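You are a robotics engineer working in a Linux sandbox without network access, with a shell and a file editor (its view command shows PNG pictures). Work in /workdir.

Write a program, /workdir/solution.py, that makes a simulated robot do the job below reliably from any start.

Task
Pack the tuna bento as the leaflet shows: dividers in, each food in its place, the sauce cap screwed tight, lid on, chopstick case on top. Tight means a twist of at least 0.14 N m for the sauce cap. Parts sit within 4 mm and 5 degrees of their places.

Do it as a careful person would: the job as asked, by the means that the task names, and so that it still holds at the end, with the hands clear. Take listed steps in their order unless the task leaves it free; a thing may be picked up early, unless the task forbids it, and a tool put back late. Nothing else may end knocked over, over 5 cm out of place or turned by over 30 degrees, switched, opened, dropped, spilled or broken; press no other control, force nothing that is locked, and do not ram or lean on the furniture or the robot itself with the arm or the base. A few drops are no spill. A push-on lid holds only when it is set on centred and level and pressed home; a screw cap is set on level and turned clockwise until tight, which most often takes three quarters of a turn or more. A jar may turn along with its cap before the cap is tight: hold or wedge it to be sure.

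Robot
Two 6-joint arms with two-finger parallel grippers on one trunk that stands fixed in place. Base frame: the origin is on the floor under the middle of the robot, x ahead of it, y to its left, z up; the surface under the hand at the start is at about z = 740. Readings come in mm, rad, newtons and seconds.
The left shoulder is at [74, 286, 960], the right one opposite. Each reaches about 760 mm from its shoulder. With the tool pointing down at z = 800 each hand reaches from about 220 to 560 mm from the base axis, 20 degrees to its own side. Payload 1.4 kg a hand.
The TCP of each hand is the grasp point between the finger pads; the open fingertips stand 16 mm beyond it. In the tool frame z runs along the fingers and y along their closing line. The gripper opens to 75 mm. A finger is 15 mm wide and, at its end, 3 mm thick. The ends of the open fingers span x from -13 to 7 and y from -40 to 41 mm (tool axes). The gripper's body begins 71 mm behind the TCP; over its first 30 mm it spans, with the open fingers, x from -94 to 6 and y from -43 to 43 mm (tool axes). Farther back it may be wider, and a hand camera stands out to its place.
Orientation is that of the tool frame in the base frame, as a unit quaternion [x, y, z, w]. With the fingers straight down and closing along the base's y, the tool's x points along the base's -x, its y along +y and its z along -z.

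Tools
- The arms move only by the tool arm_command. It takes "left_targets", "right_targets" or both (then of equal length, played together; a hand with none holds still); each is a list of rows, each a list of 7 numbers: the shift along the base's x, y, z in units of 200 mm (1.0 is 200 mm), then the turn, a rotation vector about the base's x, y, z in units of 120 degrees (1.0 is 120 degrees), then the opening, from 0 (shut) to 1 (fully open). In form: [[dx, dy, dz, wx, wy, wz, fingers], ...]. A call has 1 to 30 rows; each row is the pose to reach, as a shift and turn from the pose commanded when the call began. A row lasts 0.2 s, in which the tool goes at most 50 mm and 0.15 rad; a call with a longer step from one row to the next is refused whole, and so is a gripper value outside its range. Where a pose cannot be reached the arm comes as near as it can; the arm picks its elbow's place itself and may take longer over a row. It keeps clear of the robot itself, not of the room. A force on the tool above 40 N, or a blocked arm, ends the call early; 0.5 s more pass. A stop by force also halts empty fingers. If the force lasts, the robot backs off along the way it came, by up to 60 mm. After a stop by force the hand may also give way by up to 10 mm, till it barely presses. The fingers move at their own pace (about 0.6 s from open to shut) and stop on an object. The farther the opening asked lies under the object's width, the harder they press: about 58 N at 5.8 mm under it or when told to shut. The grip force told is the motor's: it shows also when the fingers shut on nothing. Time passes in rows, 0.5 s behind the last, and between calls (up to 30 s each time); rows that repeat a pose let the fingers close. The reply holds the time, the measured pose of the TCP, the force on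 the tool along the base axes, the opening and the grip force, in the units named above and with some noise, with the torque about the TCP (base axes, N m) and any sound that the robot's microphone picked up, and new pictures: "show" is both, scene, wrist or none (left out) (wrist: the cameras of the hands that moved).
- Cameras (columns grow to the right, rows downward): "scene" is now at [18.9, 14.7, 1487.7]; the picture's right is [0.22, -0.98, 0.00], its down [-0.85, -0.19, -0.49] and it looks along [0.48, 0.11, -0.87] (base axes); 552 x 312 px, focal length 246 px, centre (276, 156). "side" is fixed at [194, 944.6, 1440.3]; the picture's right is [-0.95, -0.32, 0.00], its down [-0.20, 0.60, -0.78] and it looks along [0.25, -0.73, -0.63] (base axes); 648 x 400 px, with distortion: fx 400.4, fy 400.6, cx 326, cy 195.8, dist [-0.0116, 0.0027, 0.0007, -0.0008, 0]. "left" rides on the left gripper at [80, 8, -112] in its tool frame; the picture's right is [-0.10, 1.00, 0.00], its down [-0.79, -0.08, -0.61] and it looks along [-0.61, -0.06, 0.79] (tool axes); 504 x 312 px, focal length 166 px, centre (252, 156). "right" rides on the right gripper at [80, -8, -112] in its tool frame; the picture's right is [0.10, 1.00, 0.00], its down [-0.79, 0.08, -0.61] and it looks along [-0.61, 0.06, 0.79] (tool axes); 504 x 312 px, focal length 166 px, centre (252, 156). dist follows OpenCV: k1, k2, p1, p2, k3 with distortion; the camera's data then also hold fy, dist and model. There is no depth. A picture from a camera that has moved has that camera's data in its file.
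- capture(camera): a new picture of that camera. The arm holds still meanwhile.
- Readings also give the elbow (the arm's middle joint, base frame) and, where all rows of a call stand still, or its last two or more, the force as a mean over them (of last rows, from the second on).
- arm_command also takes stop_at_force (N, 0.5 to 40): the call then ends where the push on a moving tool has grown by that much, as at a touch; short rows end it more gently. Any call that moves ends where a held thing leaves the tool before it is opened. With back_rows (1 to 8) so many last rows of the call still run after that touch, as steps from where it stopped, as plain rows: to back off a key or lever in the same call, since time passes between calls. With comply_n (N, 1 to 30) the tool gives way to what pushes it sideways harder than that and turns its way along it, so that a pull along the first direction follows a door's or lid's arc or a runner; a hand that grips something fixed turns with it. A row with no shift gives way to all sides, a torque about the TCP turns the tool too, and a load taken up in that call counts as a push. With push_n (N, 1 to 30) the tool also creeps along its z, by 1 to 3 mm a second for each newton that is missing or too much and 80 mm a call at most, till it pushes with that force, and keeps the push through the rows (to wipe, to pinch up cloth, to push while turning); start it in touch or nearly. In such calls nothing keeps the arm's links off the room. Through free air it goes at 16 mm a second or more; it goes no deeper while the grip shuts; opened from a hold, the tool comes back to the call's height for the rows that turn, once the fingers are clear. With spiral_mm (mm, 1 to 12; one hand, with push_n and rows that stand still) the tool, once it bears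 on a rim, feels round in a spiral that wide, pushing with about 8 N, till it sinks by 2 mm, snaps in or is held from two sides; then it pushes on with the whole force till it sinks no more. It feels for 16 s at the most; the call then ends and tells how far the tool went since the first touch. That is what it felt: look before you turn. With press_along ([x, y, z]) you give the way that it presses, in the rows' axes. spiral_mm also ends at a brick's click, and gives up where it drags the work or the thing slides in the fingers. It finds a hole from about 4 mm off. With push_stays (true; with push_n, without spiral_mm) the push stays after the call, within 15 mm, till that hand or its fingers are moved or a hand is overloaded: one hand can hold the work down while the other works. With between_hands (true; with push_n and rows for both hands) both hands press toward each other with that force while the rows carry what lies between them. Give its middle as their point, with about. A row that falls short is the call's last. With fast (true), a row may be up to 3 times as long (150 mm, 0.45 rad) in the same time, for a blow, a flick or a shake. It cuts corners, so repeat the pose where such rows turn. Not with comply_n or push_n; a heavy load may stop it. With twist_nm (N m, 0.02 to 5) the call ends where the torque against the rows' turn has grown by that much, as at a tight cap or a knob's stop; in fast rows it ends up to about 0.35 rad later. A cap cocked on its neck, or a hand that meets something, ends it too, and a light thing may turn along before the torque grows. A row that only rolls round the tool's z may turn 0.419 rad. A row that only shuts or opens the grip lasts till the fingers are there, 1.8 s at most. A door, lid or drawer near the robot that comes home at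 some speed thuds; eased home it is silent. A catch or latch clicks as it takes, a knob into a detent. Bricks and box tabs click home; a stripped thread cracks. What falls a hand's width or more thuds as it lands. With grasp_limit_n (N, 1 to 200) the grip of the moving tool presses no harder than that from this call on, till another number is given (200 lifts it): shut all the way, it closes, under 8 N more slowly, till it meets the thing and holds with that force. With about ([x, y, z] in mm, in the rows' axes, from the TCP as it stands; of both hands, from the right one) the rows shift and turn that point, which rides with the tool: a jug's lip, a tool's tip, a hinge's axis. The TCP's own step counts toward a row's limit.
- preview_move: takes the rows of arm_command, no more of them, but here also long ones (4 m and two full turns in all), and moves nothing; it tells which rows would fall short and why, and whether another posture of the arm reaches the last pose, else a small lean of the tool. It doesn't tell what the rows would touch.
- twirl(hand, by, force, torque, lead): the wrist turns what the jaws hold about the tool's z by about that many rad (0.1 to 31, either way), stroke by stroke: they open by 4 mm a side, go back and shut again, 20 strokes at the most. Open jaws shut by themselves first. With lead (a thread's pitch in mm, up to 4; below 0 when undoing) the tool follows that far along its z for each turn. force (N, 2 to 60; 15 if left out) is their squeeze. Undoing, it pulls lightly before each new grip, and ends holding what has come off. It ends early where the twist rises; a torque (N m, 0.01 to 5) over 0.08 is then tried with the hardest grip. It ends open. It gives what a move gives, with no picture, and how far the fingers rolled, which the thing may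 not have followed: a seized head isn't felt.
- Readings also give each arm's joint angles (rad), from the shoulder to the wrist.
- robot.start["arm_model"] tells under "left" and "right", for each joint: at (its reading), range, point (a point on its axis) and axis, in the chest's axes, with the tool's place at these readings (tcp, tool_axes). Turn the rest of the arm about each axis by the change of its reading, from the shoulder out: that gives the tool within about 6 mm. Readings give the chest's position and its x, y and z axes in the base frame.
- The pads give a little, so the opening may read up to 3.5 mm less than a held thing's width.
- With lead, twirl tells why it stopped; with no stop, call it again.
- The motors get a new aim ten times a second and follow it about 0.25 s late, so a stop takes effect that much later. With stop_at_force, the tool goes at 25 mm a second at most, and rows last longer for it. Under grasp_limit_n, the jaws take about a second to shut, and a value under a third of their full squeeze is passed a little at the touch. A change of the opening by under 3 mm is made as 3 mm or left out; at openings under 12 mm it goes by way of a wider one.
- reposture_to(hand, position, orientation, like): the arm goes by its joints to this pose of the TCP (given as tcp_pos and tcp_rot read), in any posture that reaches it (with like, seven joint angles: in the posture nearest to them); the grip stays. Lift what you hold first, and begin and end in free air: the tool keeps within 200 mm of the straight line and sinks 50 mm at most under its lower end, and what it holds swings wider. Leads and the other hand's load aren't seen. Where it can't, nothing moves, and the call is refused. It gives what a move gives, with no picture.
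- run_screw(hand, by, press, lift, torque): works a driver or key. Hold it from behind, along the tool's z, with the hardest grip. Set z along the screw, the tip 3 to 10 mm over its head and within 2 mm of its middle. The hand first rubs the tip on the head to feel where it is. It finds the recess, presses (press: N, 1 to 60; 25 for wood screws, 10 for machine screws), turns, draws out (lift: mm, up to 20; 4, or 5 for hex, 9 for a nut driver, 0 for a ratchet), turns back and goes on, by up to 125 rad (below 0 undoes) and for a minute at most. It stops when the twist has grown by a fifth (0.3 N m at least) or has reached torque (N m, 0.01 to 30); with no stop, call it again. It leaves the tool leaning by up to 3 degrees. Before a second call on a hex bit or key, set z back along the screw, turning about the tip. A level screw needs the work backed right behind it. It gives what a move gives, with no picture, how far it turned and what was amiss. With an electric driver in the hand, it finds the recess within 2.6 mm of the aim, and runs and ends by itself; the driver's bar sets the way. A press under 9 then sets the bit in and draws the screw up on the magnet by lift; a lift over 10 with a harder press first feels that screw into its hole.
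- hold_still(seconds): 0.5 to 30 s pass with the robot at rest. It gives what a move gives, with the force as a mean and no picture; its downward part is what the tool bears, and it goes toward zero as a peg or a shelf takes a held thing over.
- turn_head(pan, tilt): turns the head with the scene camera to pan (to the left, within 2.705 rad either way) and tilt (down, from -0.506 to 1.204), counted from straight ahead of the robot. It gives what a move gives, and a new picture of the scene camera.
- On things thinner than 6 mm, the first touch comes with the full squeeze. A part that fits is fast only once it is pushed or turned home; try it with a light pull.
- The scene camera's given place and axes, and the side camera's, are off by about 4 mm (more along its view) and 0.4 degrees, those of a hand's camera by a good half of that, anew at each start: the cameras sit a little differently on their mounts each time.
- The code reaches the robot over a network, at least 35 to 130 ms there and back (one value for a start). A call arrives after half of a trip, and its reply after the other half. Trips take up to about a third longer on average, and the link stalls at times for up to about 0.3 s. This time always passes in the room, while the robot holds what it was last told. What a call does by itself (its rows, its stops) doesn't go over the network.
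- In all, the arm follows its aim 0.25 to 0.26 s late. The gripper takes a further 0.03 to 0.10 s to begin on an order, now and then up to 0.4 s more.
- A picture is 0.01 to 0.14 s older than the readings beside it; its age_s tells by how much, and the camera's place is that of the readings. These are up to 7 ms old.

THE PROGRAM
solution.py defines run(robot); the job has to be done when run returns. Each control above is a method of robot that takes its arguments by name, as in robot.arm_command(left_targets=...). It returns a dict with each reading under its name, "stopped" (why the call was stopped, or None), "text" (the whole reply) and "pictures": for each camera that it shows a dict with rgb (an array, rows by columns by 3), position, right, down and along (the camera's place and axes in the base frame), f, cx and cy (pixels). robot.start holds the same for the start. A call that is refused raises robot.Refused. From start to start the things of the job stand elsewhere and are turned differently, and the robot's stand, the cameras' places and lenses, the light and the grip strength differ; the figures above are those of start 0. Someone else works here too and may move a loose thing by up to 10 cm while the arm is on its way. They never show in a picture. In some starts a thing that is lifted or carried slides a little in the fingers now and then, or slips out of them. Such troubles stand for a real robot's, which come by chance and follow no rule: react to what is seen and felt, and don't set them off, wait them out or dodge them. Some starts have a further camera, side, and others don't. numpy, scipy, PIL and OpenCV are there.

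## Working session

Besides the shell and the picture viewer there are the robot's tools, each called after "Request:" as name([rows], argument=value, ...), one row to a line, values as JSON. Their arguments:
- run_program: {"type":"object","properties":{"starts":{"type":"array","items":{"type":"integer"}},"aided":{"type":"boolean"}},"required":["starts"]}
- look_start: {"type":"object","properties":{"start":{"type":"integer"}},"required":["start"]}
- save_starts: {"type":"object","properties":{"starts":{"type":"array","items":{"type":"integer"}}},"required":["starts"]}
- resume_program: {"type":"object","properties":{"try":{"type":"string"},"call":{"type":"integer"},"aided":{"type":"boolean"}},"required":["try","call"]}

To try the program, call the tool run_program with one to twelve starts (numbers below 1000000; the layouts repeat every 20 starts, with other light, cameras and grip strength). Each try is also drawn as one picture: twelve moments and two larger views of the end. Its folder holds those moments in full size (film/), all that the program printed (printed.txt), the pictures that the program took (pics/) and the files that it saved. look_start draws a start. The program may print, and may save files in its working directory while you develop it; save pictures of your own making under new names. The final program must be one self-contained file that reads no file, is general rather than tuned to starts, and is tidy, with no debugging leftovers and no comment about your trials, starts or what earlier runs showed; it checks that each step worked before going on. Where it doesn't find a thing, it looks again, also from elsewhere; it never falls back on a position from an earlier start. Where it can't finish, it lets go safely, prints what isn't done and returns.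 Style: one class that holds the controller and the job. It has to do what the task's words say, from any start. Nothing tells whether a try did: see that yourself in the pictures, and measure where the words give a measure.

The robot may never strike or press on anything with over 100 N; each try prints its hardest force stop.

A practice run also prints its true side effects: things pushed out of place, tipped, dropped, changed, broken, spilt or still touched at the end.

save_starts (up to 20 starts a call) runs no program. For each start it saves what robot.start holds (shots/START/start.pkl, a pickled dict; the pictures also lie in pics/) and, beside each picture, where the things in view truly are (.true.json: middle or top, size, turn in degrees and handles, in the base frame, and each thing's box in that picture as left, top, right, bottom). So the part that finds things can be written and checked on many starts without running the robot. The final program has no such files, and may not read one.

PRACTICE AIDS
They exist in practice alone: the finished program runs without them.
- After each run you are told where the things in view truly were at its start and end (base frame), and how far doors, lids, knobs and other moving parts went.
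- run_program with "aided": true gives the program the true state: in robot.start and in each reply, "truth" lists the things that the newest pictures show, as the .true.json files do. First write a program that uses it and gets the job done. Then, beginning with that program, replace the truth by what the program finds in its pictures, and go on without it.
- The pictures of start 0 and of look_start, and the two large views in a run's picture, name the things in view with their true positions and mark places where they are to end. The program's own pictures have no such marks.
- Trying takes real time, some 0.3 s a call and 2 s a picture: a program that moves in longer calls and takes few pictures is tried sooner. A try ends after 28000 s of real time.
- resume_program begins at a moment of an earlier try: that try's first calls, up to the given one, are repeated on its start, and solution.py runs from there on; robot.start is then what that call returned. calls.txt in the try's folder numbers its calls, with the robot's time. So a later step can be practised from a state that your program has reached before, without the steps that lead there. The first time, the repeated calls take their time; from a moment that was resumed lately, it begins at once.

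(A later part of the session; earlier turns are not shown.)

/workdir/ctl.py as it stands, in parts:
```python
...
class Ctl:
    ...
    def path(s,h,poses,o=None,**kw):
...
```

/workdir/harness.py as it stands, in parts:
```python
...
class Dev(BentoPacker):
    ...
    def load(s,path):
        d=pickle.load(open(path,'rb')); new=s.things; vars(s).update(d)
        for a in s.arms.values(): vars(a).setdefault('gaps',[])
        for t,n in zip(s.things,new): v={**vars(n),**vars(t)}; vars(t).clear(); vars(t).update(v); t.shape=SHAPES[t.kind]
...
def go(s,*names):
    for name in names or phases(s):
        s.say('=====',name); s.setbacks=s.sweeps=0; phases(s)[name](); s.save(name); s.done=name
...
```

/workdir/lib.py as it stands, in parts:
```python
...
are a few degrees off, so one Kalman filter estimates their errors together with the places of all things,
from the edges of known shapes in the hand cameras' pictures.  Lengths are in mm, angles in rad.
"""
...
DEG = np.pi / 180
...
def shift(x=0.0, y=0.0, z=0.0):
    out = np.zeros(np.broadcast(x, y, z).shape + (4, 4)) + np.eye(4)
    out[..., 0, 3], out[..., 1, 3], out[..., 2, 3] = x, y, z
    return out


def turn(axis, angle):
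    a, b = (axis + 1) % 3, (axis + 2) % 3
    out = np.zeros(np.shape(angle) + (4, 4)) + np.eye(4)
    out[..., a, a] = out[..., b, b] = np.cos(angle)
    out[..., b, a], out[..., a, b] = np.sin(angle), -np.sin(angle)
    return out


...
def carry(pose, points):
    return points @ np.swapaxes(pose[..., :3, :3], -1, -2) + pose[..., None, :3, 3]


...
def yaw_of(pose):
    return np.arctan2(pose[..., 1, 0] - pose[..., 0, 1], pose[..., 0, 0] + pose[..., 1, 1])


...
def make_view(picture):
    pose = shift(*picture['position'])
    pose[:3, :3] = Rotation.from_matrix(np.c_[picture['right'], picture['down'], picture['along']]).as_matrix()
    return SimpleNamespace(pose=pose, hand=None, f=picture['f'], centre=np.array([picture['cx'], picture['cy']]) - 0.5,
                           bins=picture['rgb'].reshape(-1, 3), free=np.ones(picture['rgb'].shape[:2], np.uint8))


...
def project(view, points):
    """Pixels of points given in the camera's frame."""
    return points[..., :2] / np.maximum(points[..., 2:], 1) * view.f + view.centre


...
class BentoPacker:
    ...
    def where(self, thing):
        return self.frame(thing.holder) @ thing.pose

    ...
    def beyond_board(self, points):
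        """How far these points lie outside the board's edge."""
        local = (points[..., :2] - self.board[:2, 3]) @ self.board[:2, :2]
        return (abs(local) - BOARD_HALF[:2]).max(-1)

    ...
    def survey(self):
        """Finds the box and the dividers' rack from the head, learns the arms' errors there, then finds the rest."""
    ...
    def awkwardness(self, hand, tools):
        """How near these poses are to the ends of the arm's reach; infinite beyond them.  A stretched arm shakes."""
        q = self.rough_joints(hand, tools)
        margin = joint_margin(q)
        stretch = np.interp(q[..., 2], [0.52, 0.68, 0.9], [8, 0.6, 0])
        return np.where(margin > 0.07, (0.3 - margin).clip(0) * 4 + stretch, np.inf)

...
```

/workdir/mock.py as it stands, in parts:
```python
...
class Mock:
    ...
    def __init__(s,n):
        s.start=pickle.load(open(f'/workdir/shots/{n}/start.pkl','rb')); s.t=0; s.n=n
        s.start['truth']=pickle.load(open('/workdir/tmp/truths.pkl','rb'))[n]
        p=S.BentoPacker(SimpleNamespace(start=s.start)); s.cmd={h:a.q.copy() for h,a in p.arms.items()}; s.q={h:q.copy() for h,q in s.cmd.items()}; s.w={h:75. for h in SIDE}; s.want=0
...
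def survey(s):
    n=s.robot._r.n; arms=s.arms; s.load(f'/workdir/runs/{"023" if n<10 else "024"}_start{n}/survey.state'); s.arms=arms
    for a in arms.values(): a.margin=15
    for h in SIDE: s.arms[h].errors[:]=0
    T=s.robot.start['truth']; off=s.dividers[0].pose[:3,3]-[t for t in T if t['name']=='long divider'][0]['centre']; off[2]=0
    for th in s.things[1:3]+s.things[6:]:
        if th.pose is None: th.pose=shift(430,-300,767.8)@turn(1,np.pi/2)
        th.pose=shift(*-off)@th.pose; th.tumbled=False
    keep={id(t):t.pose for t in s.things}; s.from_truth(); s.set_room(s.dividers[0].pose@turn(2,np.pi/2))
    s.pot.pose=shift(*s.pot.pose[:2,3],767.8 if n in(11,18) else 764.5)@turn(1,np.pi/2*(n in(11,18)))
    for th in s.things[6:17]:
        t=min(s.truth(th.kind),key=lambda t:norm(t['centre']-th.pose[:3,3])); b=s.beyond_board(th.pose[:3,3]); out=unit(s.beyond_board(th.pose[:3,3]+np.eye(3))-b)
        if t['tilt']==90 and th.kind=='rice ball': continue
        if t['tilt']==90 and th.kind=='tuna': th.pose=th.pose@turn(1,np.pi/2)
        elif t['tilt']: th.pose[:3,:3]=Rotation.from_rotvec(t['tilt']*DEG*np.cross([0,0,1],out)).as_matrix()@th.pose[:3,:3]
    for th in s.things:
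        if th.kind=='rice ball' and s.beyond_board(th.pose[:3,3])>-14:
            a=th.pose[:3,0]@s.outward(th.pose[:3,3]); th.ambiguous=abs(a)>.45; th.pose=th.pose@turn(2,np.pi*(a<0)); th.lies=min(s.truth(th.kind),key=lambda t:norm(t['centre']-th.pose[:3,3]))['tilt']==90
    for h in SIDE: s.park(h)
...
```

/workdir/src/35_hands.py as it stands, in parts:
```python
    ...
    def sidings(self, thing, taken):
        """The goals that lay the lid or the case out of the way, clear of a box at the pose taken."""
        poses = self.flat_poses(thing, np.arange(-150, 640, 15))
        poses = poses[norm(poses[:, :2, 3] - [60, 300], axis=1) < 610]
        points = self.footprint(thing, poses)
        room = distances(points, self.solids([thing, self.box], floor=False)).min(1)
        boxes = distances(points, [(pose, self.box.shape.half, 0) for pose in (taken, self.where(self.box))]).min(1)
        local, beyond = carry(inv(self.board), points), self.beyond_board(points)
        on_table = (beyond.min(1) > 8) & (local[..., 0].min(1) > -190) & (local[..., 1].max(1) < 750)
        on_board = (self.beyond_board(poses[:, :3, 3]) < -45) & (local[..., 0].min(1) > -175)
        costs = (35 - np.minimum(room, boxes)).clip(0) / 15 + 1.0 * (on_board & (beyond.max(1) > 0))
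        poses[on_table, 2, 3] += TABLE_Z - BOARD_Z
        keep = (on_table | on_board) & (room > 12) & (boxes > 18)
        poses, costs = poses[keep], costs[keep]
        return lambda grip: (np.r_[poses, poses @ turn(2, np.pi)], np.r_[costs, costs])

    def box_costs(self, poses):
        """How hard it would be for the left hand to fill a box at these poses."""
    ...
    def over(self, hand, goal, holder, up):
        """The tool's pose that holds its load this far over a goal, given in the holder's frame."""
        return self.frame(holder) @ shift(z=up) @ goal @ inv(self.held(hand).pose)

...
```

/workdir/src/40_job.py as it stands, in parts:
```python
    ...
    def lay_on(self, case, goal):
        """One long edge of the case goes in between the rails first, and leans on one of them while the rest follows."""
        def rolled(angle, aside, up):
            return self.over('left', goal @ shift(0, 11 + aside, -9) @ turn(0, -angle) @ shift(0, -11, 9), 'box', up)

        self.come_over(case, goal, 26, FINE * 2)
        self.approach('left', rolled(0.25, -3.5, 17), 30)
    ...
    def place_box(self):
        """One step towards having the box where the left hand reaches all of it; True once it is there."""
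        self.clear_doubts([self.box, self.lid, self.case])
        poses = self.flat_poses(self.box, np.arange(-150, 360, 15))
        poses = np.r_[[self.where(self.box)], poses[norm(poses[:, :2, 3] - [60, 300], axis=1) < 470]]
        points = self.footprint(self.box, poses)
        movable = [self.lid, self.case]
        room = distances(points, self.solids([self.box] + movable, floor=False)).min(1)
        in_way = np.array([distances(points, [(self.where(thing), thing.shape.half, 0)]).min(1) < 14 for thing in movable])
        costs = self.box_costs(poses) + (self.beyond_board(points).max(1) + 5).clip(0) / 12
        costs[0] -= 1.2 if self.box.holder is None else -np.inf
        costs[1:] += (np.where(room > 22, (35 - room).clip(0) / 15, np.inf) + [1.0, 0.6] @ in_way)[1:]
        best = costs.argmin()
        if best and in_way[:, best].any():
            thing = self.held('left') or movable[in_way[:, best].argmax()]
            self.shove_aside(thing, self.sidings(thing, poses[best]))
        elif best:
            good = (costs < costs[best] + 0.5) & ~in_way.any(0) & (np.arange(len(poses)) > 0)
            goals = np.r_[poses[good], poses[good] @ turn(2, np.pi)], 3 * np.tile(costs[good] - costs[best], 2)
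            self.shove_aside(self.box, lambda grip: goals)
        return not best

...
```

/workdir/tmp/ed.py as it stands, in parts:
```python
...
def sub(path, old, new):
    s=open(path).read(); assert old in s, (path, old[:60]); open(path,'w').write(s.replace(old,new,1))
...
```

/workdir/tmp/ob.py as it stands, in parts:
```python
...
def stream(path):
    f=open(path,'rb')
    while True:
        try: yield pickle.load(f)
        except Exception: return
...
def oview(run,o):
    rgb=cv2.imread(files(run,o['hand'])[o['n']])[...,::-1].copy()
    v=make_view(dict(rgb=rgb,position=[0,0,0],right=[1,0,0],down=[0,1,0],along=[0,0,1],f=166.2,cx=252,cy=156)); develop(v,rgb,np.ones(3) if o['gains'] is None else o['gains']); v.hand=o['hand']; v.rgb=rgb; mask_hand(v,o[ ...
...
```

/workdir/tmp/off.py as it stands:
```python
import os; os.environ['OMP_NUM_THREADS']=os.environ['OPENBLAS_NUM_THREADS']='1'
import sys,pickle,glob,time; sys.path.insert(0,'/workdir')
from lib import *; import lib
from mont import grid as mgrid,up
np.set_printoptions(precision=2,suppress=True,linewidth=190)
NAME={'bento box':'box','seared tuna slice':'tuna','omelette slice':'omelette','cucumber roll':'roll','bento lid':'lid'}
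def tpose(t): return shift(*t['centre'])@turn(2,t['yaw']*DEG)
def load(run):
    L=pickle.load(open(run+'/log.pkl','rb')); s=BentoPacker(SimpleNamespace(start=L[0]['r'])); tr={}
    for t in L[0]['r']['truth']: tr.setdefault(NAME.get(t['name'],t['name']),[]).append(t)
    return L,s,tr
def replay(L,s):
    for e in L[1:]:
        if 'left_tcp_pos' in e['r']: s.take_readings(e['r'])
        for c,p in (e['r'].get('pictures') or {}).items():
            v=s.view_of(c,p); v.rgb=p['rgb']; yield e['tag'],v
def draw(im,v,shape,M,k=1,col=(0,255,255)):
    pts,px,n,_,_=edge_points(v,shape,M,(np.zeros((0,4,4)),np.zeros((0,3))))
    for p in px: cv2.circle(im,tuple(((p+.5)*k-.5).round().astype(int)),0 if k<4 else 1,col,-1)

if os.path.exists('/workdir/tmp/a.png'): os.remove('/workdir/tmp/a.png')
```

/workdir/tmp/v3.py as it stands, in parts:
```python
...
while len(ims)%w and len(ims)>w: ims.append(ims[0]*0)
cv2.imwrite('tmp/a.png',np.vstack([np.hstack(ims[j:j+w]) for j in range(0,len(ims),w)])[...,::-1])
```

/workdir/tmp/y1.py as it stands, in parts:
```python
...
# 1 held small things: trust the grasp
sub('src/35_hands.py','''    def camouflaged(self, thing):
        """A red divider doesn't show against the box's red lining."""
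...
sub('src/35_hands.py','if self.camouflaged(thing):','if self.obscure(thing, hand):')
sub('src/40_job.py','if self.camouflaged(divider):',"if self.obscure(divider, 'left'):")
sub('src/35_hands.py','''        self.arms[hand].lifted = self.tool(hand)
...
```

```bash
cd /workdir && cat > tmp/y2.py <<'E'
from ed import *
sub('src/35_hands.py',"        on_board = (self.beyond_board(poses[:, :3, 3]) < -45) & (local[..., 0].min(1) > -175)\n","        on_board = (beyond.max(1) < -8) | (self.beyond_board(poses[:, :3, 3]) < -45) & (local[..., 0].min(1) > -175)\n")
sub('src/40_job.py','''        def rolled(angle, aside, up):
            return self.over('left', goal @ shift(0, 11 + aside, -9) @ turn(0, -angle) @ shift(0, -11, 9), 'box', up)

''','''        def rolled(angle, aside, up, side=None):
            edge = shift(0, 11, -9) @ shift(y=aside) @ turn(0, -angle) @ shift(0, -11, 9)
            side = lower if side is None else side
            return self.over('left', goal @ side @ edge @ side, 'box', up)

        lower = min(turn(2, [0, np.pi]), key=lambda side: self.awkwardness('left', rolled(0.25, 0, 17, side)))
''')
sub('src/40_job.py','''            edge = shift(0, 11, -9) @ shift(y=aside) @ turn(0, -angle) @ shift(0, -11, 9)
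            side = lower if side is None else side
            return self.over('left', goal @ side @ edge @ side, 'box', up)

        lower = min(turn(2, [0, np.pi]), key=lambda side: self.awkwardness('left', rolled(0.25, 0, 17, side)))
''','''            pose = goal @ shift(0, side * (11 + aside), -9) @ turn(0, -side * angle) @ shift(0, -side * 11, 9)
            return self.over('left', pose, 'box', up)

        side = np.sign((inv(self.where(self.box) @ goal) @ [60, 300, 960, 1])[1])
''')
sub('src/40_job.py',"def rolled(angle, aside, up, side=None):","def rolled(angle, aside, up):")
E
cd tmp && python y2.py && cd .. && cat > exp/m2.py <<'E'
def experiment(s):
    s.quiet=True; go(s,'survey','box','lid','case')
E
./build.sh exp/m2.py && (python mock.py 0 1 2 3 4 5 6 7 8 9 > tmp/m1.txt 2>&1 & python mock.py 10 11 12 13 14 15 16 17 18 19 > tmp/m2.txt 2>&1; wait); cat tmp/m1.txt tmp/m2.txt | grep -v "see\|state saved\|grasp miss\|release\|height\|SITS" | sed 's/ t=[0-9]*//; s/  */ /g' | cut -c1-160 | grep -i "==  *start\|PICK \(case\|lid\|box\)\|Error:\|setback" | sed 's/askew 0//; s/open [0-9/]*//; s/left //; s/tilt 0$//'
```

```text
== start 0
[4] PICK lid [427. 489. 761.] tilt 0 tool tilt 0   cost 0.0/0.0 -> [350.6 655. 751. ] yaw 90 
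[20] PICK case [478.5 269.2 758.7] tilt 1 tool tilt 1   cost 0.2/0.2 -> [335.6 340. 759. ] yaw 105 
[36] PICK box [547. 22. 775.] tilt 0 tool tilt 16   cost 0.3/0.3 -> [515.6 295. 777.5] yaw -90 
[53] PICK lid [350.6 655. 751. ] tilt 0 tool tilt 0   cost 0.0/0.1 -> [515.5 295.1 810. ] yaw 90 
[78] PICK case [335.5 339.6 759. ] tilt 0 tool tilt 0   cost 0.5/0.6 -> [515.5 295.1 818. ] yaw -90 
== start 1
[4] PICK box [482. 255. 777.] tilt 0 tool tilt 0   cost 0.0/0.0 -> [465.6 305. 777.5] yaw 90 
[21] PICK lid [364. 567. 761.] tilt 0 tool tilt 0   cost 0.0/0.0 -> [465.5 305. 810. ] yaw 90 
[47] PICK case [206.5 281.3 750.5] tilt 0 tool tilt 8 askew 7  cost 2.7/2.8 -> [465.5 305. 818. ] yaw 90 
== start 2
[4] PICK lid [440. 440. 761.] tilt 0 tool tilt 0   cost 0.0/0.0 -> [360.6 620. 751. ] yaw 135 
[20] PICK case [434.2 216.1 758.4] tilt 1 tool tilt 1   cost 0.2/0.2 -> [300.6 245. 759. ] yaw 75 
[36] PICK box [511. 63. 775.] tilt 0 tool tilt 8   cost 0.2/0.2 -> [465.6 305. 777.5] yaw -90 
[53] PICK lid [360.6 619.9 754. ] tilt 0 tool tilt 0   cost 0.0/0.0 -> [465.5 305. 810. ] yaw -90 
[80] PICK case [300.5 245. 759. ] tilt 0 tool tilt 0   cost 0.5/0.5 -> [465.5 305. 818. ] yaw -90 
== start 3
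[4] PICK lid [524. 598. 761.] tilt 0 tool tilt 35   cost 0.7/1.0 -> [392.6 803. 751. ] yaw -90 
[21] setback 1
[22] setback 2
[22] setback 3
RuntimeError: the case cannot be moved
 s.say('=====',name); s.setbacks=s.sweeps=0; phases(s)[name](); s.save(name); s.done=name
 if s.setbacks>LIMIT: raise KeyError('too many setbacks')
KeyError: 'too many setbacks'
[22] done survey KeyError: 'too many setbacks' real 13 cpu 52
== start 4
[4] PICK lid [344. 408. 761.] tilt 0 tool tilt 0   cost 0.0/0.0 -> [300.6 605. 751. ] yaw 90 
[20] PICK box [470. 20. 777.] tilt 0 tool tilt 0   cost 0.0/0.0 -> [465.6 305. 777.5] yaw -90 
[37] PICK lid [300.6 604.9 751. ] tilt 0 tool tilt 0   cost 0.0/0.0 -> [465.5 305. 810. ] yaw -90 
[65] PICK case [214. 97. 752.4] tilt 1 tool tilt 7 askew 7  cost 2.2/2.2 -> [300.6 650. 749. ] yaw -60 
[82] PICK case [375.6 620. 749. ] tilt 0 tool tilt 8   cost 1.0/1.2 -> [465.5 305. 818. ] yaw -90 
== start 5
[4] PICK lid [483. 439. 761.] tilt 0 tool tilt 8   cost 0.2/0.2 -> [400.6 655. 751. ] yaw 90 
[20] PICK case [440.2 261.2 762.5] tilt 1 tool tilt 1   cost 0.0/0.4 -> [490.6 100. 759. ] yaw -90 
[37] PICK box [636. 55. 775.] tilt 0 tool tilt 35   cost 0.7/1.1 -> [460.6 355. 777.5] yaw 90 
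[55] PICK lid [400.6 655. 751. ] tilt 0 tool tilt 5   cost 0.1/0.1 -> [460.5 355. 810. ] yaw 90 
[80] PICK case [490.4 99.8 759. ] tilt 0 tool tilt 0   cost 0.9/0.9 -> [460.5 355. 818. ] yaw 90 
== start 6
[4] PICK lid [603. 518. 761.] tilt 0 tool tilt 28   cost 0.6/0.6 -> [405.8 725.7 751. ] yaw 89 
[20] PICK case [513.2 320.6 757.1] tilt 1 tool tilt 34   cost 4.2/6.3 -> [525.3 693.6 749. ] yaw -91 
[36] PICK box [565. 139. 777.] tilt 0 tool tilt 0   cost 0.0/0.0 -> [460.6 424.6 777.5] yaw -76 
[53] PICK lid [405.8 725.6 751. ] tilt 0 tool tilt 18 askew 1  cost 0.8/0.9 -> [460.5 424.6 810. ] yaw -76 
[80] PICK case [525.2 693.5 749. ] tilt 0 tool tilt 20 askew 2  cost 5.7/7.2 -> [460.5 424.6 818. ] yaw -76 
== start 7
[4] PICK box [541. 205. 777.] tilt 0 tool tilt 0   cost 0.0/0.0 -> [507.8 268.1 777.5] yaw 91 
[21] PICK lid [442. 655. 761.] tilt 0 tool tilt 16   cost 0.3/0.3 -> [507.7 268.2 810. ] yaw 91 
[48] PICK case [450.5 447. 759.3] tilt 1 tool tilt 1   cost 0.8/0.8 -> [507.7 268.2 818. ] yaw -89 
== start 8
[4] PICK lid [503. 538. 761.] tilt 0 tool tilt 16   cost 0.3/0.5 -> [400.6 705. 751. ] yaw -90 
[21] PICK case [412.9 324.7 759.7] tilt 1 tool tilt 15   cost 0.6/2.1 -> [580.6 255. 759. ] yaw -165 
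[37] PICK box [614. 114. 775.] tilt 0 tool tilt 22   cost 0.5/0.5 -> [460.6 405. 777.5] yaw -75 
[54] PICK lid [400.6 705. 751. ] tilt 0 tool tilt 16   cost 0.4/0.4 -> [460.5 405. 810. ] yaw -75 
[80] PICK case [580.6 255. 758. ] tilt 0 tool tilt 0   cost 2.0/2.0 -> [460.5 405. 818. ] yaw -75 
== start 9
[4] PICK lid [535. 408. 761.] tilt 0 tool tilt 2   cost 0.1/0.1 -> [400.6 605. 751. ] yaw 90 
[20] PICK case [485. 198.9 756. ] tilt 2 tool tilt 0 askew 1  cost 1.2/1.2 -> [370.6 260. 759. ] yaw 90 
[37] PICK box [594. 48. 777.] tilt 0 tool tilt 16   cost 0.4/0.4 -> [505.6 305. 777.5] yaw 90 
[53] PICK lid [400.2 605.3 751. ] tilt 0 tool tilt 0   cost 0.0/0.0 -> [505.5 305. 810. ] yaw -90 
[80] PICK case [370.5 260. 759. ] tilt 0 tool tilt 0   cost 0.5/0.6 -> [505.5 305. 818. ] yaw 90 
== start 10
[4] PICK lid [534. 442. 761.] tilt 0 tool tilt 25   cost 0.5/0.5 -> [465.8 638.7 751. ] yaw 89 
[20] PICK case [588.2 252.6 759. ] tilt 0 tool tilt 45   cost 4.8/8.7 -> [585.3 606.6 749. ] yaw -91 
[36] PICK box [625. 52. 777.] tilt 0 tool tilt 16   cost 1.1/1.1 -> [505.6 337.9 777.5] yaw -91 
[52] PICK lid [465.8 638.6 751. ] tilt 0 tool tilt 16   cost 0.4/0.4 -> [505.6 337.7 810. ] yaw 89 
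[77] PICK case [585.2 606.5 749. ] tilt 0 tool tilt 7 askew 7  cost 5.8/5.9 -> [505.6 337.7 818. ] yaw -91 
== start 11
[4] PICK lid [480. 498. 761.] tilt 0 tool tilt 8   cost 0.2/0.2 -> [350.6 705. 751. ] yaw -90 
[20] PICK case [466.4 324.5 759. ] tilt 0 tool tilt 0   cost 0.0/0.0 -> [320.6 360. 759. ] yaw 90 
[36] PICK box [568. 113. 775.] tilt 0 tool tilt 0   cost 0.0/0.0 -> [485.6 405. 777.5] yaw 105 
[53] PICK lid [350.6 705. 751. ] tilt 0 tool tilt 8   cost 0.2/0.2 -> [485.5 405. 810. ] yaw 105 
[80] PICK case [320.5 360. 759. ] tilt 0 tool tilt 0   cost 0.5/0.5 -> [485.5 405. 818. ] yaw -75 
== start 12
[4] PICK lid [555. 468. 761.] tilt 0 tool tilt 16   cost 0.3/0.5 -> [400.6 705. 751. ] yaw 90 
[20] PICK case [537.1 318.1 759. ] tilt 0 tool tilt 35   cost 1.8/5.2 -> [535.6 675. 749. ] yaw 75 
[36] PICK box [570. 120. 777.] tilt 0 tool tilt 0   cost 0.0/0.0 -> [460.6 405. 777.5] yaw -75 
[53] PICK lid [400.6 705. 751. ] tilt 0 tool tilt 16   cost 0.4/0.4 -> [460.5 405. 810. ] yaw -75 
[81] PICK case [535.6 675. 749. ] tilt 0 tool tilt 16   cost 3.7/4.7 -> [460.5 405. 818. ] yaw -75 
== start 13
[4] PICK lid [418. 441. 761.] tilt 0 tool tilt 0   cost 0.0/0.0 -> [360.6 620. 751. ] yaw 135 
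[20] PICK case [425.1 220.6 759.2] tilt 0 tool tilt 0   cost 0.0/0.0 -> [285.6 305. 759. ] yaw 105 
[36] PICK box [506. 69. 775.] tilt 0 tool tilt 8   cost 0.2/0.2 -> [465.6 305. 777.5] yaw 90 
[53] PICK lid [360.7 619.8 754. ] tilt 0 tool tilt 0   cost 0.0/0.0 -> [465.5 305. 810. ] yaw 90 
[78] PICK case [285.5 304.8 759. ] tilt 0 tool tilt 0   cost 0.5/0.5 -> [465.5 305. 818. ] yaw 90 
== start 14
[4] PICK lid [437. 419. 761.] tilt 0 tool tilt 0   cost 0.0/0.0 -> [366.1 628.6 751. ] yaw 134 
[21] PICK case [416.6 231.1 758.9] tilt 0 tool tilt 0   cost 0.0/0.0 -> [285.1 285. 759. ] yaw 89 
[37] PICK box [500. 11. 775.] tilt 0 tool tilt 8   cost 0.2/0.2 -> [465.3 296.8 777.5] yaw -91 
[54] PICK lid [366.3 628.2 754. ] tilt 0 tool tilt 0   cost 0.0/0.0 -> [465.2 296.8 810. ] yaw -91 
[81] PICK case [285. 285. 759.] tilt 0 tool tilt 0   cost 0.5/0.5 -> [465.2 296.8 818. ] yaw -91 
== start 15
[4] PICK lid [532. 579. 761.] tilt 0 tool tilt 35   cost 0.7/0.7 -> [400.6 755. 751. ] yaw 90 
[21] PICK case [520.3 372.4 759. ] tilt 0 tool tilt 45   cost 2.4/5.9 -> [610.6 560. 759. ] yaw 75 
[37] PICK box [570. 170. 777.] tilt 0 tool tilt 0   cost 0.0/0.0 -> [460.6 455. 777.5] yaw -75 
[54] PICK lid [400.6 755. 751. ] tilt 0 tool tilt 24 askew 1  cost 0.9/1.8 -> [460.5 455. 810. ] yaw 105 
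[80] PICK case [610.6 560. 758. ] tilt 0 tool tilt 25 askew 4  cost 6.8/8.6 -> [460.5 455. 818. ] yaw 105 
== start 16
[4] PICK lid [396. 412. 761.] tilt 0 tool tilt 0   cost 0.0/0.0 -> [360.6 620. 751. ] yaw 135 
[21] PICK case [429.8 219.3 758.8] tilt 0 tool tilt 0   cost 0.1/0.1 -> [285.6 305. 759. ] yaw 75 
[37] PICK box [520. 48. 777.] tilt 0 tool tilt 0   cost 0.0/0.0 -> [465.6 305. 777.5] yaw -90 
[54] PICK lid [360.8 619.6 754. ] tilt 0 tool tilt 0   cost 0.0/0.0 -> [465.6 305. 810. ] yaw -90 
[82] PICK case [285.5 305.1 759. ] tilt 0 tool tilt 0   cost 0.5/0.5 -> [465.6 305. 818. ] yaw -90 
== start 17
[4] PICK lid [506. 452. 761.] tilt 0 tool tilt 8   cost 0.2/0.2 -> [396.6 666. 751. ] yaw -90 
[20] PICK case [441.9 316. 759.1] tilt 0 tool tilt 35   cost 1.8/3.5 -> [546.6 636. 749. ] yaw 75 
[36] PICK box [566. 81. 777.] tilt 0 tool tilt 0   cost 0.0/0.0 -> [456.6 366. 777.5] yaw -75 
[53] PICK lid [396.6 666. 751. ] tilt 0 tool tilt 8   cost 0.2/0.2 -> [456.5 366. 810. ] yaw -75 
[80] PICK case [546.6 636. 749. ] tilt 0 tool tilt 18 askew 1  cost 3.3/3.9 -> [456.5 366. 818. ] yaw -75 
== start 18
[4] PICK case [500.5 344.8 759. ] tilt 0 tool tilt 0   cost 0.0/0.5 -> [320.6 380. 759. ] yaw -90 
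[21] PICK box [520. 170. 777.] tilt 0 tool tilt 0   cost 0.0/0.0 -> [515.6 305. 777.5] yaw -90 
[38] PICK lid [409. 579. 761.] tilt 0 tool tilt 0   cost 0.0/0.1 -> [515.5 305. 810. ] yaw 90 
[63] PICK case [320.3 380.4 759. ] tilt 0 tool tilt 0   cost 0.5/0.6 -> [515.5 305. 818. ] yaw -90 
== start 19
[4] PICK lid [517. 400. 761.] tilt 0 tool tilt 0   cost 0.0/0.0 -> [410.6 620. 751. ] yaw 135 
[21] PICK case [472.3 220.5 758.9] tilt 0 tool tilt 0   cost 0.0/0.0 -> [320.6 260. 759. ] yaw 90 
[38] PICK box [530. 31. 777.] tilt 0 tool tilt 0   cost 0.0/0.0 -> [500.6 305. 777.5] yaw -90 
[54] PICK lid [410.6 620. 754. ] tilt 0 tool tilt 0   cost 0.0/0.0 -> [500.5 305. 810. ] yaw -90 
[81] PICK case [320.4 259.7 759. ] tilt 0 tool tilt 0   cost 0.5/0.5 -> [500.5 305. 818. ] yaw 90 
```

```bash
cd /workdir && cat > tmp/t9.py <<'E'
from ob import *
import sys
sys.path.insert(0,'/workdir')
ims=[]
for r,ns in (('030_start3',(130,144,149)),):
    st=pickle.load(open(f'runs/{r}/box.state','rb')); B=st['board']; print(B[:3,3],yaw_of(B)/DEG)
    for n in ns:
        o=[o for o in stream(f'runs/{r}/obs.pkl') if o['n']==n][0]; v=oview('runs/'+r,o)
        y,x=np.mgrid[50:450:1.,-260:-60:1.]; P=carry(inv(o['cam'])@B,np.c_[x.ravel(),y.ravel(),np.full(x.size,-5)]); px=project(v,P).astype(np.float32).reshape(*x.shape,2)
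        im=cv2.resize(cv2.remap(v.rgb,px[...,0],px[...,1],cv2.INTER_LINEAR),None,fx=2,fy=2)
        for k in (-240,-220,-200,-180,-160): im[::6,(k+260)*2]=(0,255,255); cv2.putText(im,str(-k),((k+260)*2-14,14),0,.4,(0,255,255),1)
        ims.append(im)
cv2.imwrite('tmp/a.png',np.hstack(ims)[...,::-1])
E
python tmp/t9.py
```

```text
[476.17 223.29 745.  ] 0.5641532120276732
```

View /workdir/tmp/a.png

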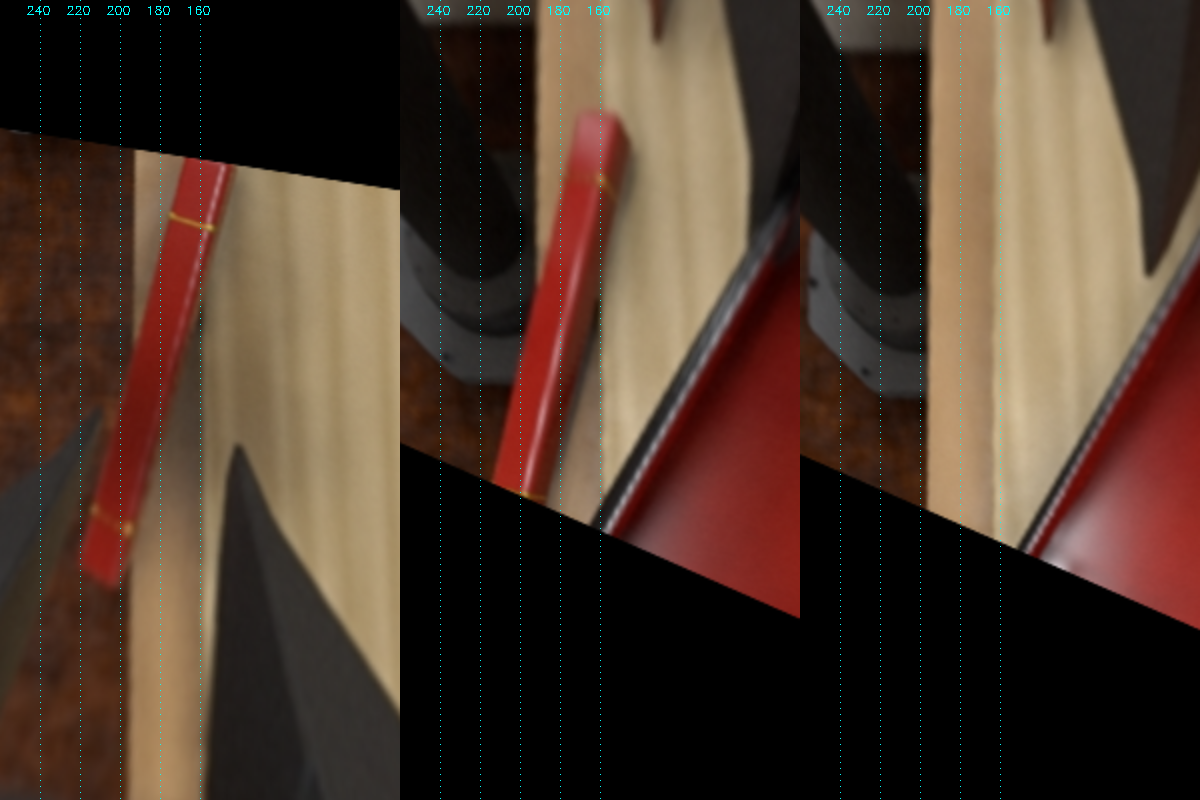

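```bash
cd /workdir && cat > tmp/t10.py <<'E'
from ob import *
ims=[]
for n in (1,4,3,6,10,15,13,18):
    r=('023' if n<10 else '024')+f'_start{n}'
    st=pickle.load(open(f'runs/{r}/survey.state','rb')); B=st['board']; print(n,B[:3,3].round(),round(yaw_of(B)/DEG,1))
    S=pickle.load(open(f'shots/{n}/start.pkl','rb'))
    acc=None
    for cam in ('side','scene'):
        if cam in S['pictures']:
            p=S['pictures'][cam]; v=make_view(p)
            y,x=np.mgrid[-650:950:2.,-300:400:2.]; P=carry(inv(v.pose)@B,np.c_[x.ravel(),y.ravel(),np.full(x.size,-5)]); px=project(v,P).astype(np.float32).reshape(*x.shape,2); px[P[:,2].reshape(x.shape)<0]=-5
            im=cv2.remap(p['rgb'],px[...,0],px[...,1],cv2.INTER_LINEAR)
            acc=im if acc is None else np.where(im.any(2,keepdims=True),im,acc)
    im=acc[::-1].copy()
    for k in (-240,-200,-160): im[::6,(k+300)//2]=(0,255,255)
    im[(950-750)//2,::6]=(0,255,255); cv2.putText(im,str(n),(200,20),0,.7,(0,255,255),2)
    ims.append(im[:620])
cv2.imwrite('tmp/a.png',np.vstack([np.hstack(ims[:4]),np.hstack(ims[4:])])[...,::-1])
E
python tmp/t10.py
```

```text
1 [393. 178. 745.] 0.8
4 [401.  21. 745.] -0.5
3 [476. 224. 745.] 0.2
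6 [493. 134. 745.] -2.7
10 [546.  56. 745.] -0.4
15 [490. 181. 745.] 0.4
13 [394.  21. 745.] -0.0
18 [449. 176. 745.] 0.7
```

View /workdir/tmp/a.png

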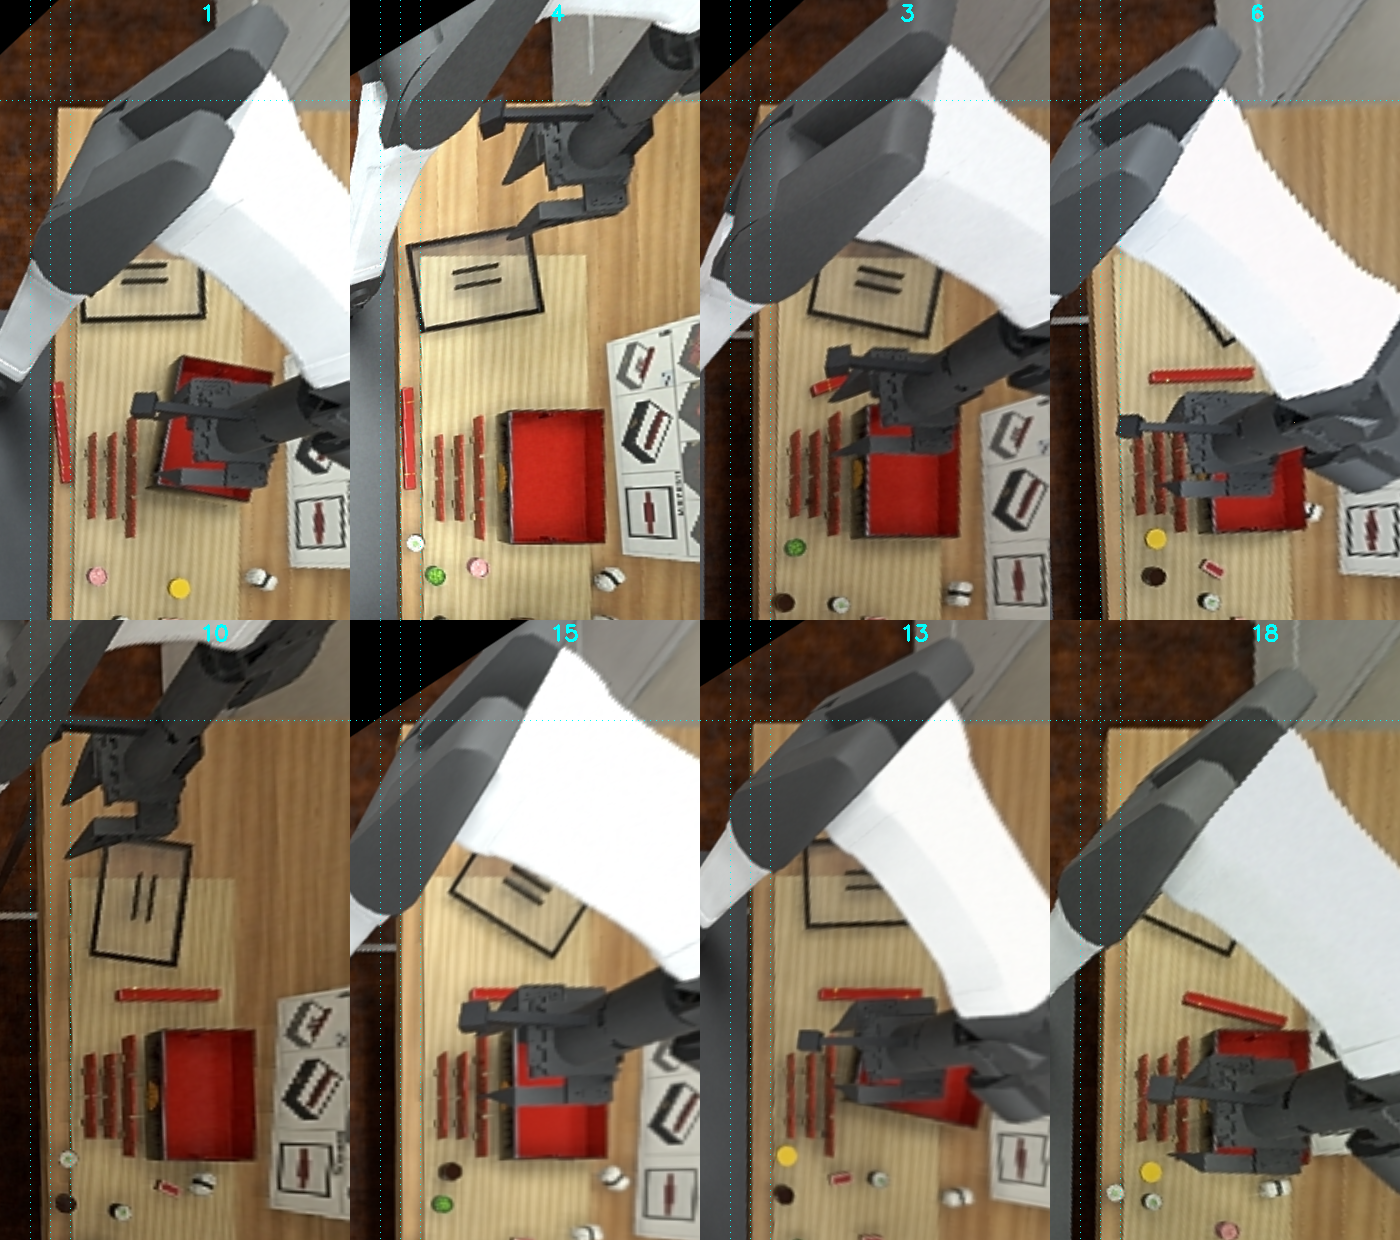

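```bash
cd /workdir && cat > tmp/y3.py <<'E'
from ed import *
sub('src/35_hands.py',"(local[..., 0].min(1) > -190) & (local[..., 1].max(1) < 750)","(local[..., 0].min(1) > -178) & (local[..., 1].max(1) < 730)")
sub('src/35_hands.py',"on_board = (beyond.max(1) < -8) |","on_board = (beyond.max(1) < -4) |")
sub('src/35_hands.py',"        poses[on_table, 2, 3] +=","        costs += (norm(poses[:, :2, 3] - [60, 300], axis=1) - 450).clip(0) / 60\n        poses[on_table, 2, 3] +=")
sub('src/40_job.py',"""        costs[1:] += (np.where(room > 22, (35 - room).clip(0) / 15, np.inf) + [1.0, 0.6] @ in_way)[1:]
""","""        no_siding = in_way[1] & (carry(inv(self.board), points)[..., 0].min(1) < -114)
        costs[1:] += (np.where(room > 22, (35 - room).clip(0) / 15, np.inf) + [1.0, 0.6] @ in_way + 3 * no_siding)[1:]
""")
E
cd tmp && python y3.py && cd .. && cat > exp/m2.py <<'E'
def experiment(s):
    s.quiet=True; go(s,'survey','box'); print('BOXCOST',s.box_costs(s.where(s.box)[None]),(inv(s.board)@s.where(s.box))[:2,3]); go(s,'lid','case')
E
cat > mk.sh <<'E'
#!/bin/bash
python mock.py $1 > tmp/m1.txt 2>&1 & python mock.py $2 > tmp/m2.txt 2>&1; wait; cat tmp/m1.txt tmp/m2.txt | grep -v "see\|state saved\|grasp miss\|release\|height\|SITS" | sed 's/ t=[0-9]*//; s/  */ /g' | cut -c1-160 | grep -i "==  *start\|PICK \($3\)\|Error:\|BOXCOST" | sed 's/askew 0//; s/open [0-9/]*//; s/left //; s/tilt 0$//; s/\] tilt [0-9]* tool/]/; s/^\[[0-9]*\] PICK//; s/\.[0-9]* / /g;s/\.[0-9]*\]/]/g'
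E
chmod +x mk.sh; ./build.sh exp/m2.py && ./mk.sh "3 5 6 8 9" "10 12 15 17 11" "case\|lid\|box"
```

```text
== start 3
 lid [524 598 761] tilt 45   cost 0.9/4 -> [452 758 751 ] yaw 180 
RuntimeError: the case cannot be moved
 s.quiet=True; go(s,'survey','box'); print('BOXCOST',s.box_costs(s.where(s.box)[None]),(inv(s.board)@s.where(s.box))[:2,3]); go(s,'lid','case')
KeyError: 'too many setbacks'
[21] done survey KeyError: 'too many setbacks' real 13 cpu 14
== start 5
 lid [483 439 761] tilt 8   cost 0.2/1 -> [415 655 751 ] yaw 90 
 case [440 261 762] tilt 1   cost 0.0/0 -> [355 310 759 ] yaw 90 
 box [636 55 775] tilt 35   cost 0.7/1 -> [475 355 777] yaw 90 
BOXCOST [0] [-25 285]
 lid [415 655 751 ] tilt 8   cost 0.2/0 -> [475 355 810 ] yaw 90 
 case [355 310 759 ] tilt 0   cost 1.0/1 -> [475 355 818 ] yaw -90 
== start 6
 lid [603 518 761] tilt 28   cost 0.6/2 -> [420 725 751 ] yaw 89 
 case [513 320 757] tilt 1   cost 0.6/0 -> [354 366 759 ] yaw 89 
 box [565 139 777] tilt 0   cost 0.0/0 -> [490 424 777] yaw -76 
BOXCOST [0] [-10 285 ]
 lid [420 725 751 ] tilt 21 askew 1  cost 0.9/1 -> [490 424 810 ] yaw 104 
 case [354 366 759 ] tilt 0   cost 0.5/0 -> [490 424 818 ] yaw 104 
== start 8
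 lid [503 538 761] tilt 25   cost 0.5/2 -> [415 705 751 ] yaw -90 
 case [412 324 759] tilt 1   cost 0.0/0 -> [355 345 759 ] yaw 90 
 box [614 114 775] tilt 22   cost 0.5/0 -> [490 420 777] yaw -75 
BOXCOST [0] [-10 300 ]
 lid [415 705 751 ] tilt 17   cost 0.6/0 -> [490 420 809 ] yaw -75 
 case [355 345 759 ] tilt 0   cost 0.5/0 -> [490 420 817 ] yaw 105 
== start 9
 lid [535 408 761] tilt 2   cost 0.1/0 -> [415 605 751 ] yaw 90 
 case [485 198 756 ] tilt 0 askew 1  cost 1.2/1 -> [355 260 759 ] yaw 90 
 box [594 48 777] tilt 16   cost 0.4/0 -> [505 305 777] yaw 90 
BOXCOST [0] [ 4 285 ]
 lid [415 605 751 ] tilt 0   cost 0.0/0 -> [505 305 810 ] yaw -90 
 case [355 260 759 ] tilt 0   cost 0.5/0 -> [505 305 818 ] yaw -90 
== start 10
 lid [534 442 761] tilt 25   cost 0.5/2 -> [480 638 751 ] yaw 89 
RuntimeError: the case cannot be moved
 s.quiet=True; go(s,'survey','box'); print('BOXCOST',s.box_costs(s.where(s.box)[None]),(inv(s.board)@s.where(s.box))[:2,3]); go(s,'lid','case')
KeyError: 'too many setbacks'
[21] done survey KeyError: 'too many setbacks' real 9 cpu 10
== start 12
 lid [555 468 761] tilt 25   cost 0.5/2 -> [415 705 751 ] yaw 90 
 case [537 318 759 ] tilt 2   cost 0.2/0 -> [355 345 759 ] yaw 90 
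 box [570 120 777] tilt 0   cost 0.0/0 -> [490 420 777] yaw -75 
BOXCOST [0] [-10 300 ]
 lid [415 705 751 ] tilt 17   cost 0.6/0 -> [490 420 809 ] yaw 105 
 case [355 345 759 ] tilt 0   cost 0.5/0 -> [490 420 817 ] yaw 105 
== start 15
 lid [532 579 761] tilt 35   cost 0.7/2 -> [415 755 751 ] yaw 90 
 case [520 372 759 ] tilt 45   cost 2.4/8 -> [610 545 759 ] yaw 75 
 box [570 170 777] tilt 0   cost 0.0/0 -> [460 455 777] yaw -75 
BOXCOST [0] [-40 285 ]
 lid [415 755 751 ] tilt 26 askew 1  cost 1.0/2 -> [460 455 810 ] yaw 105 
 case [610 545 758 ] tilt 25 askew 2  cost 6.2/8 -> [460 455 818 ] yaw 105 
== start 17
 lid [506 452 761] tilt 16   cost 0.3/1 -> [411 666 751 ] yaw -90 
 case [441 316 759] tilt 0   cost 0.0/0 -> [351 321 759 ] yaw 90 
 box [566 81 777] tilt 0   cost 0.0/0 -> [486 366 777] yaw -90 
BOXCOST [1] [-10 285 ]
 lid [411 666 751 ] tilt 9   cost 0.3/0 -> [486 366 810 ] yaw -90 
 case [351 321 759 ] tilt 0   cost 0.5/0 -> [486 366 818 ] yaw -90 
== start 11
 lid [480 498 761] tilt 16   cost 0.3/1 -> [365 705 751 ] yaw -90 
 case [466 324 759 ] tilt 0   cost 0.0/0 -> [335 375 759 ] yaw 105 
 box [568 113 775] tilt 0   cost 0.0/0 -> [485 405 777] yaw 105 
BOXCOST [0] [ 34 285 ]
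 lid [365 705 751 ] tilt 9   cost 0.2/0 -> [485 405 810 ] yaw 105 
 case [335 375 759 ] tilt 0   cost 0.5/0 -> [485 405 818 ] yaw 105 
```

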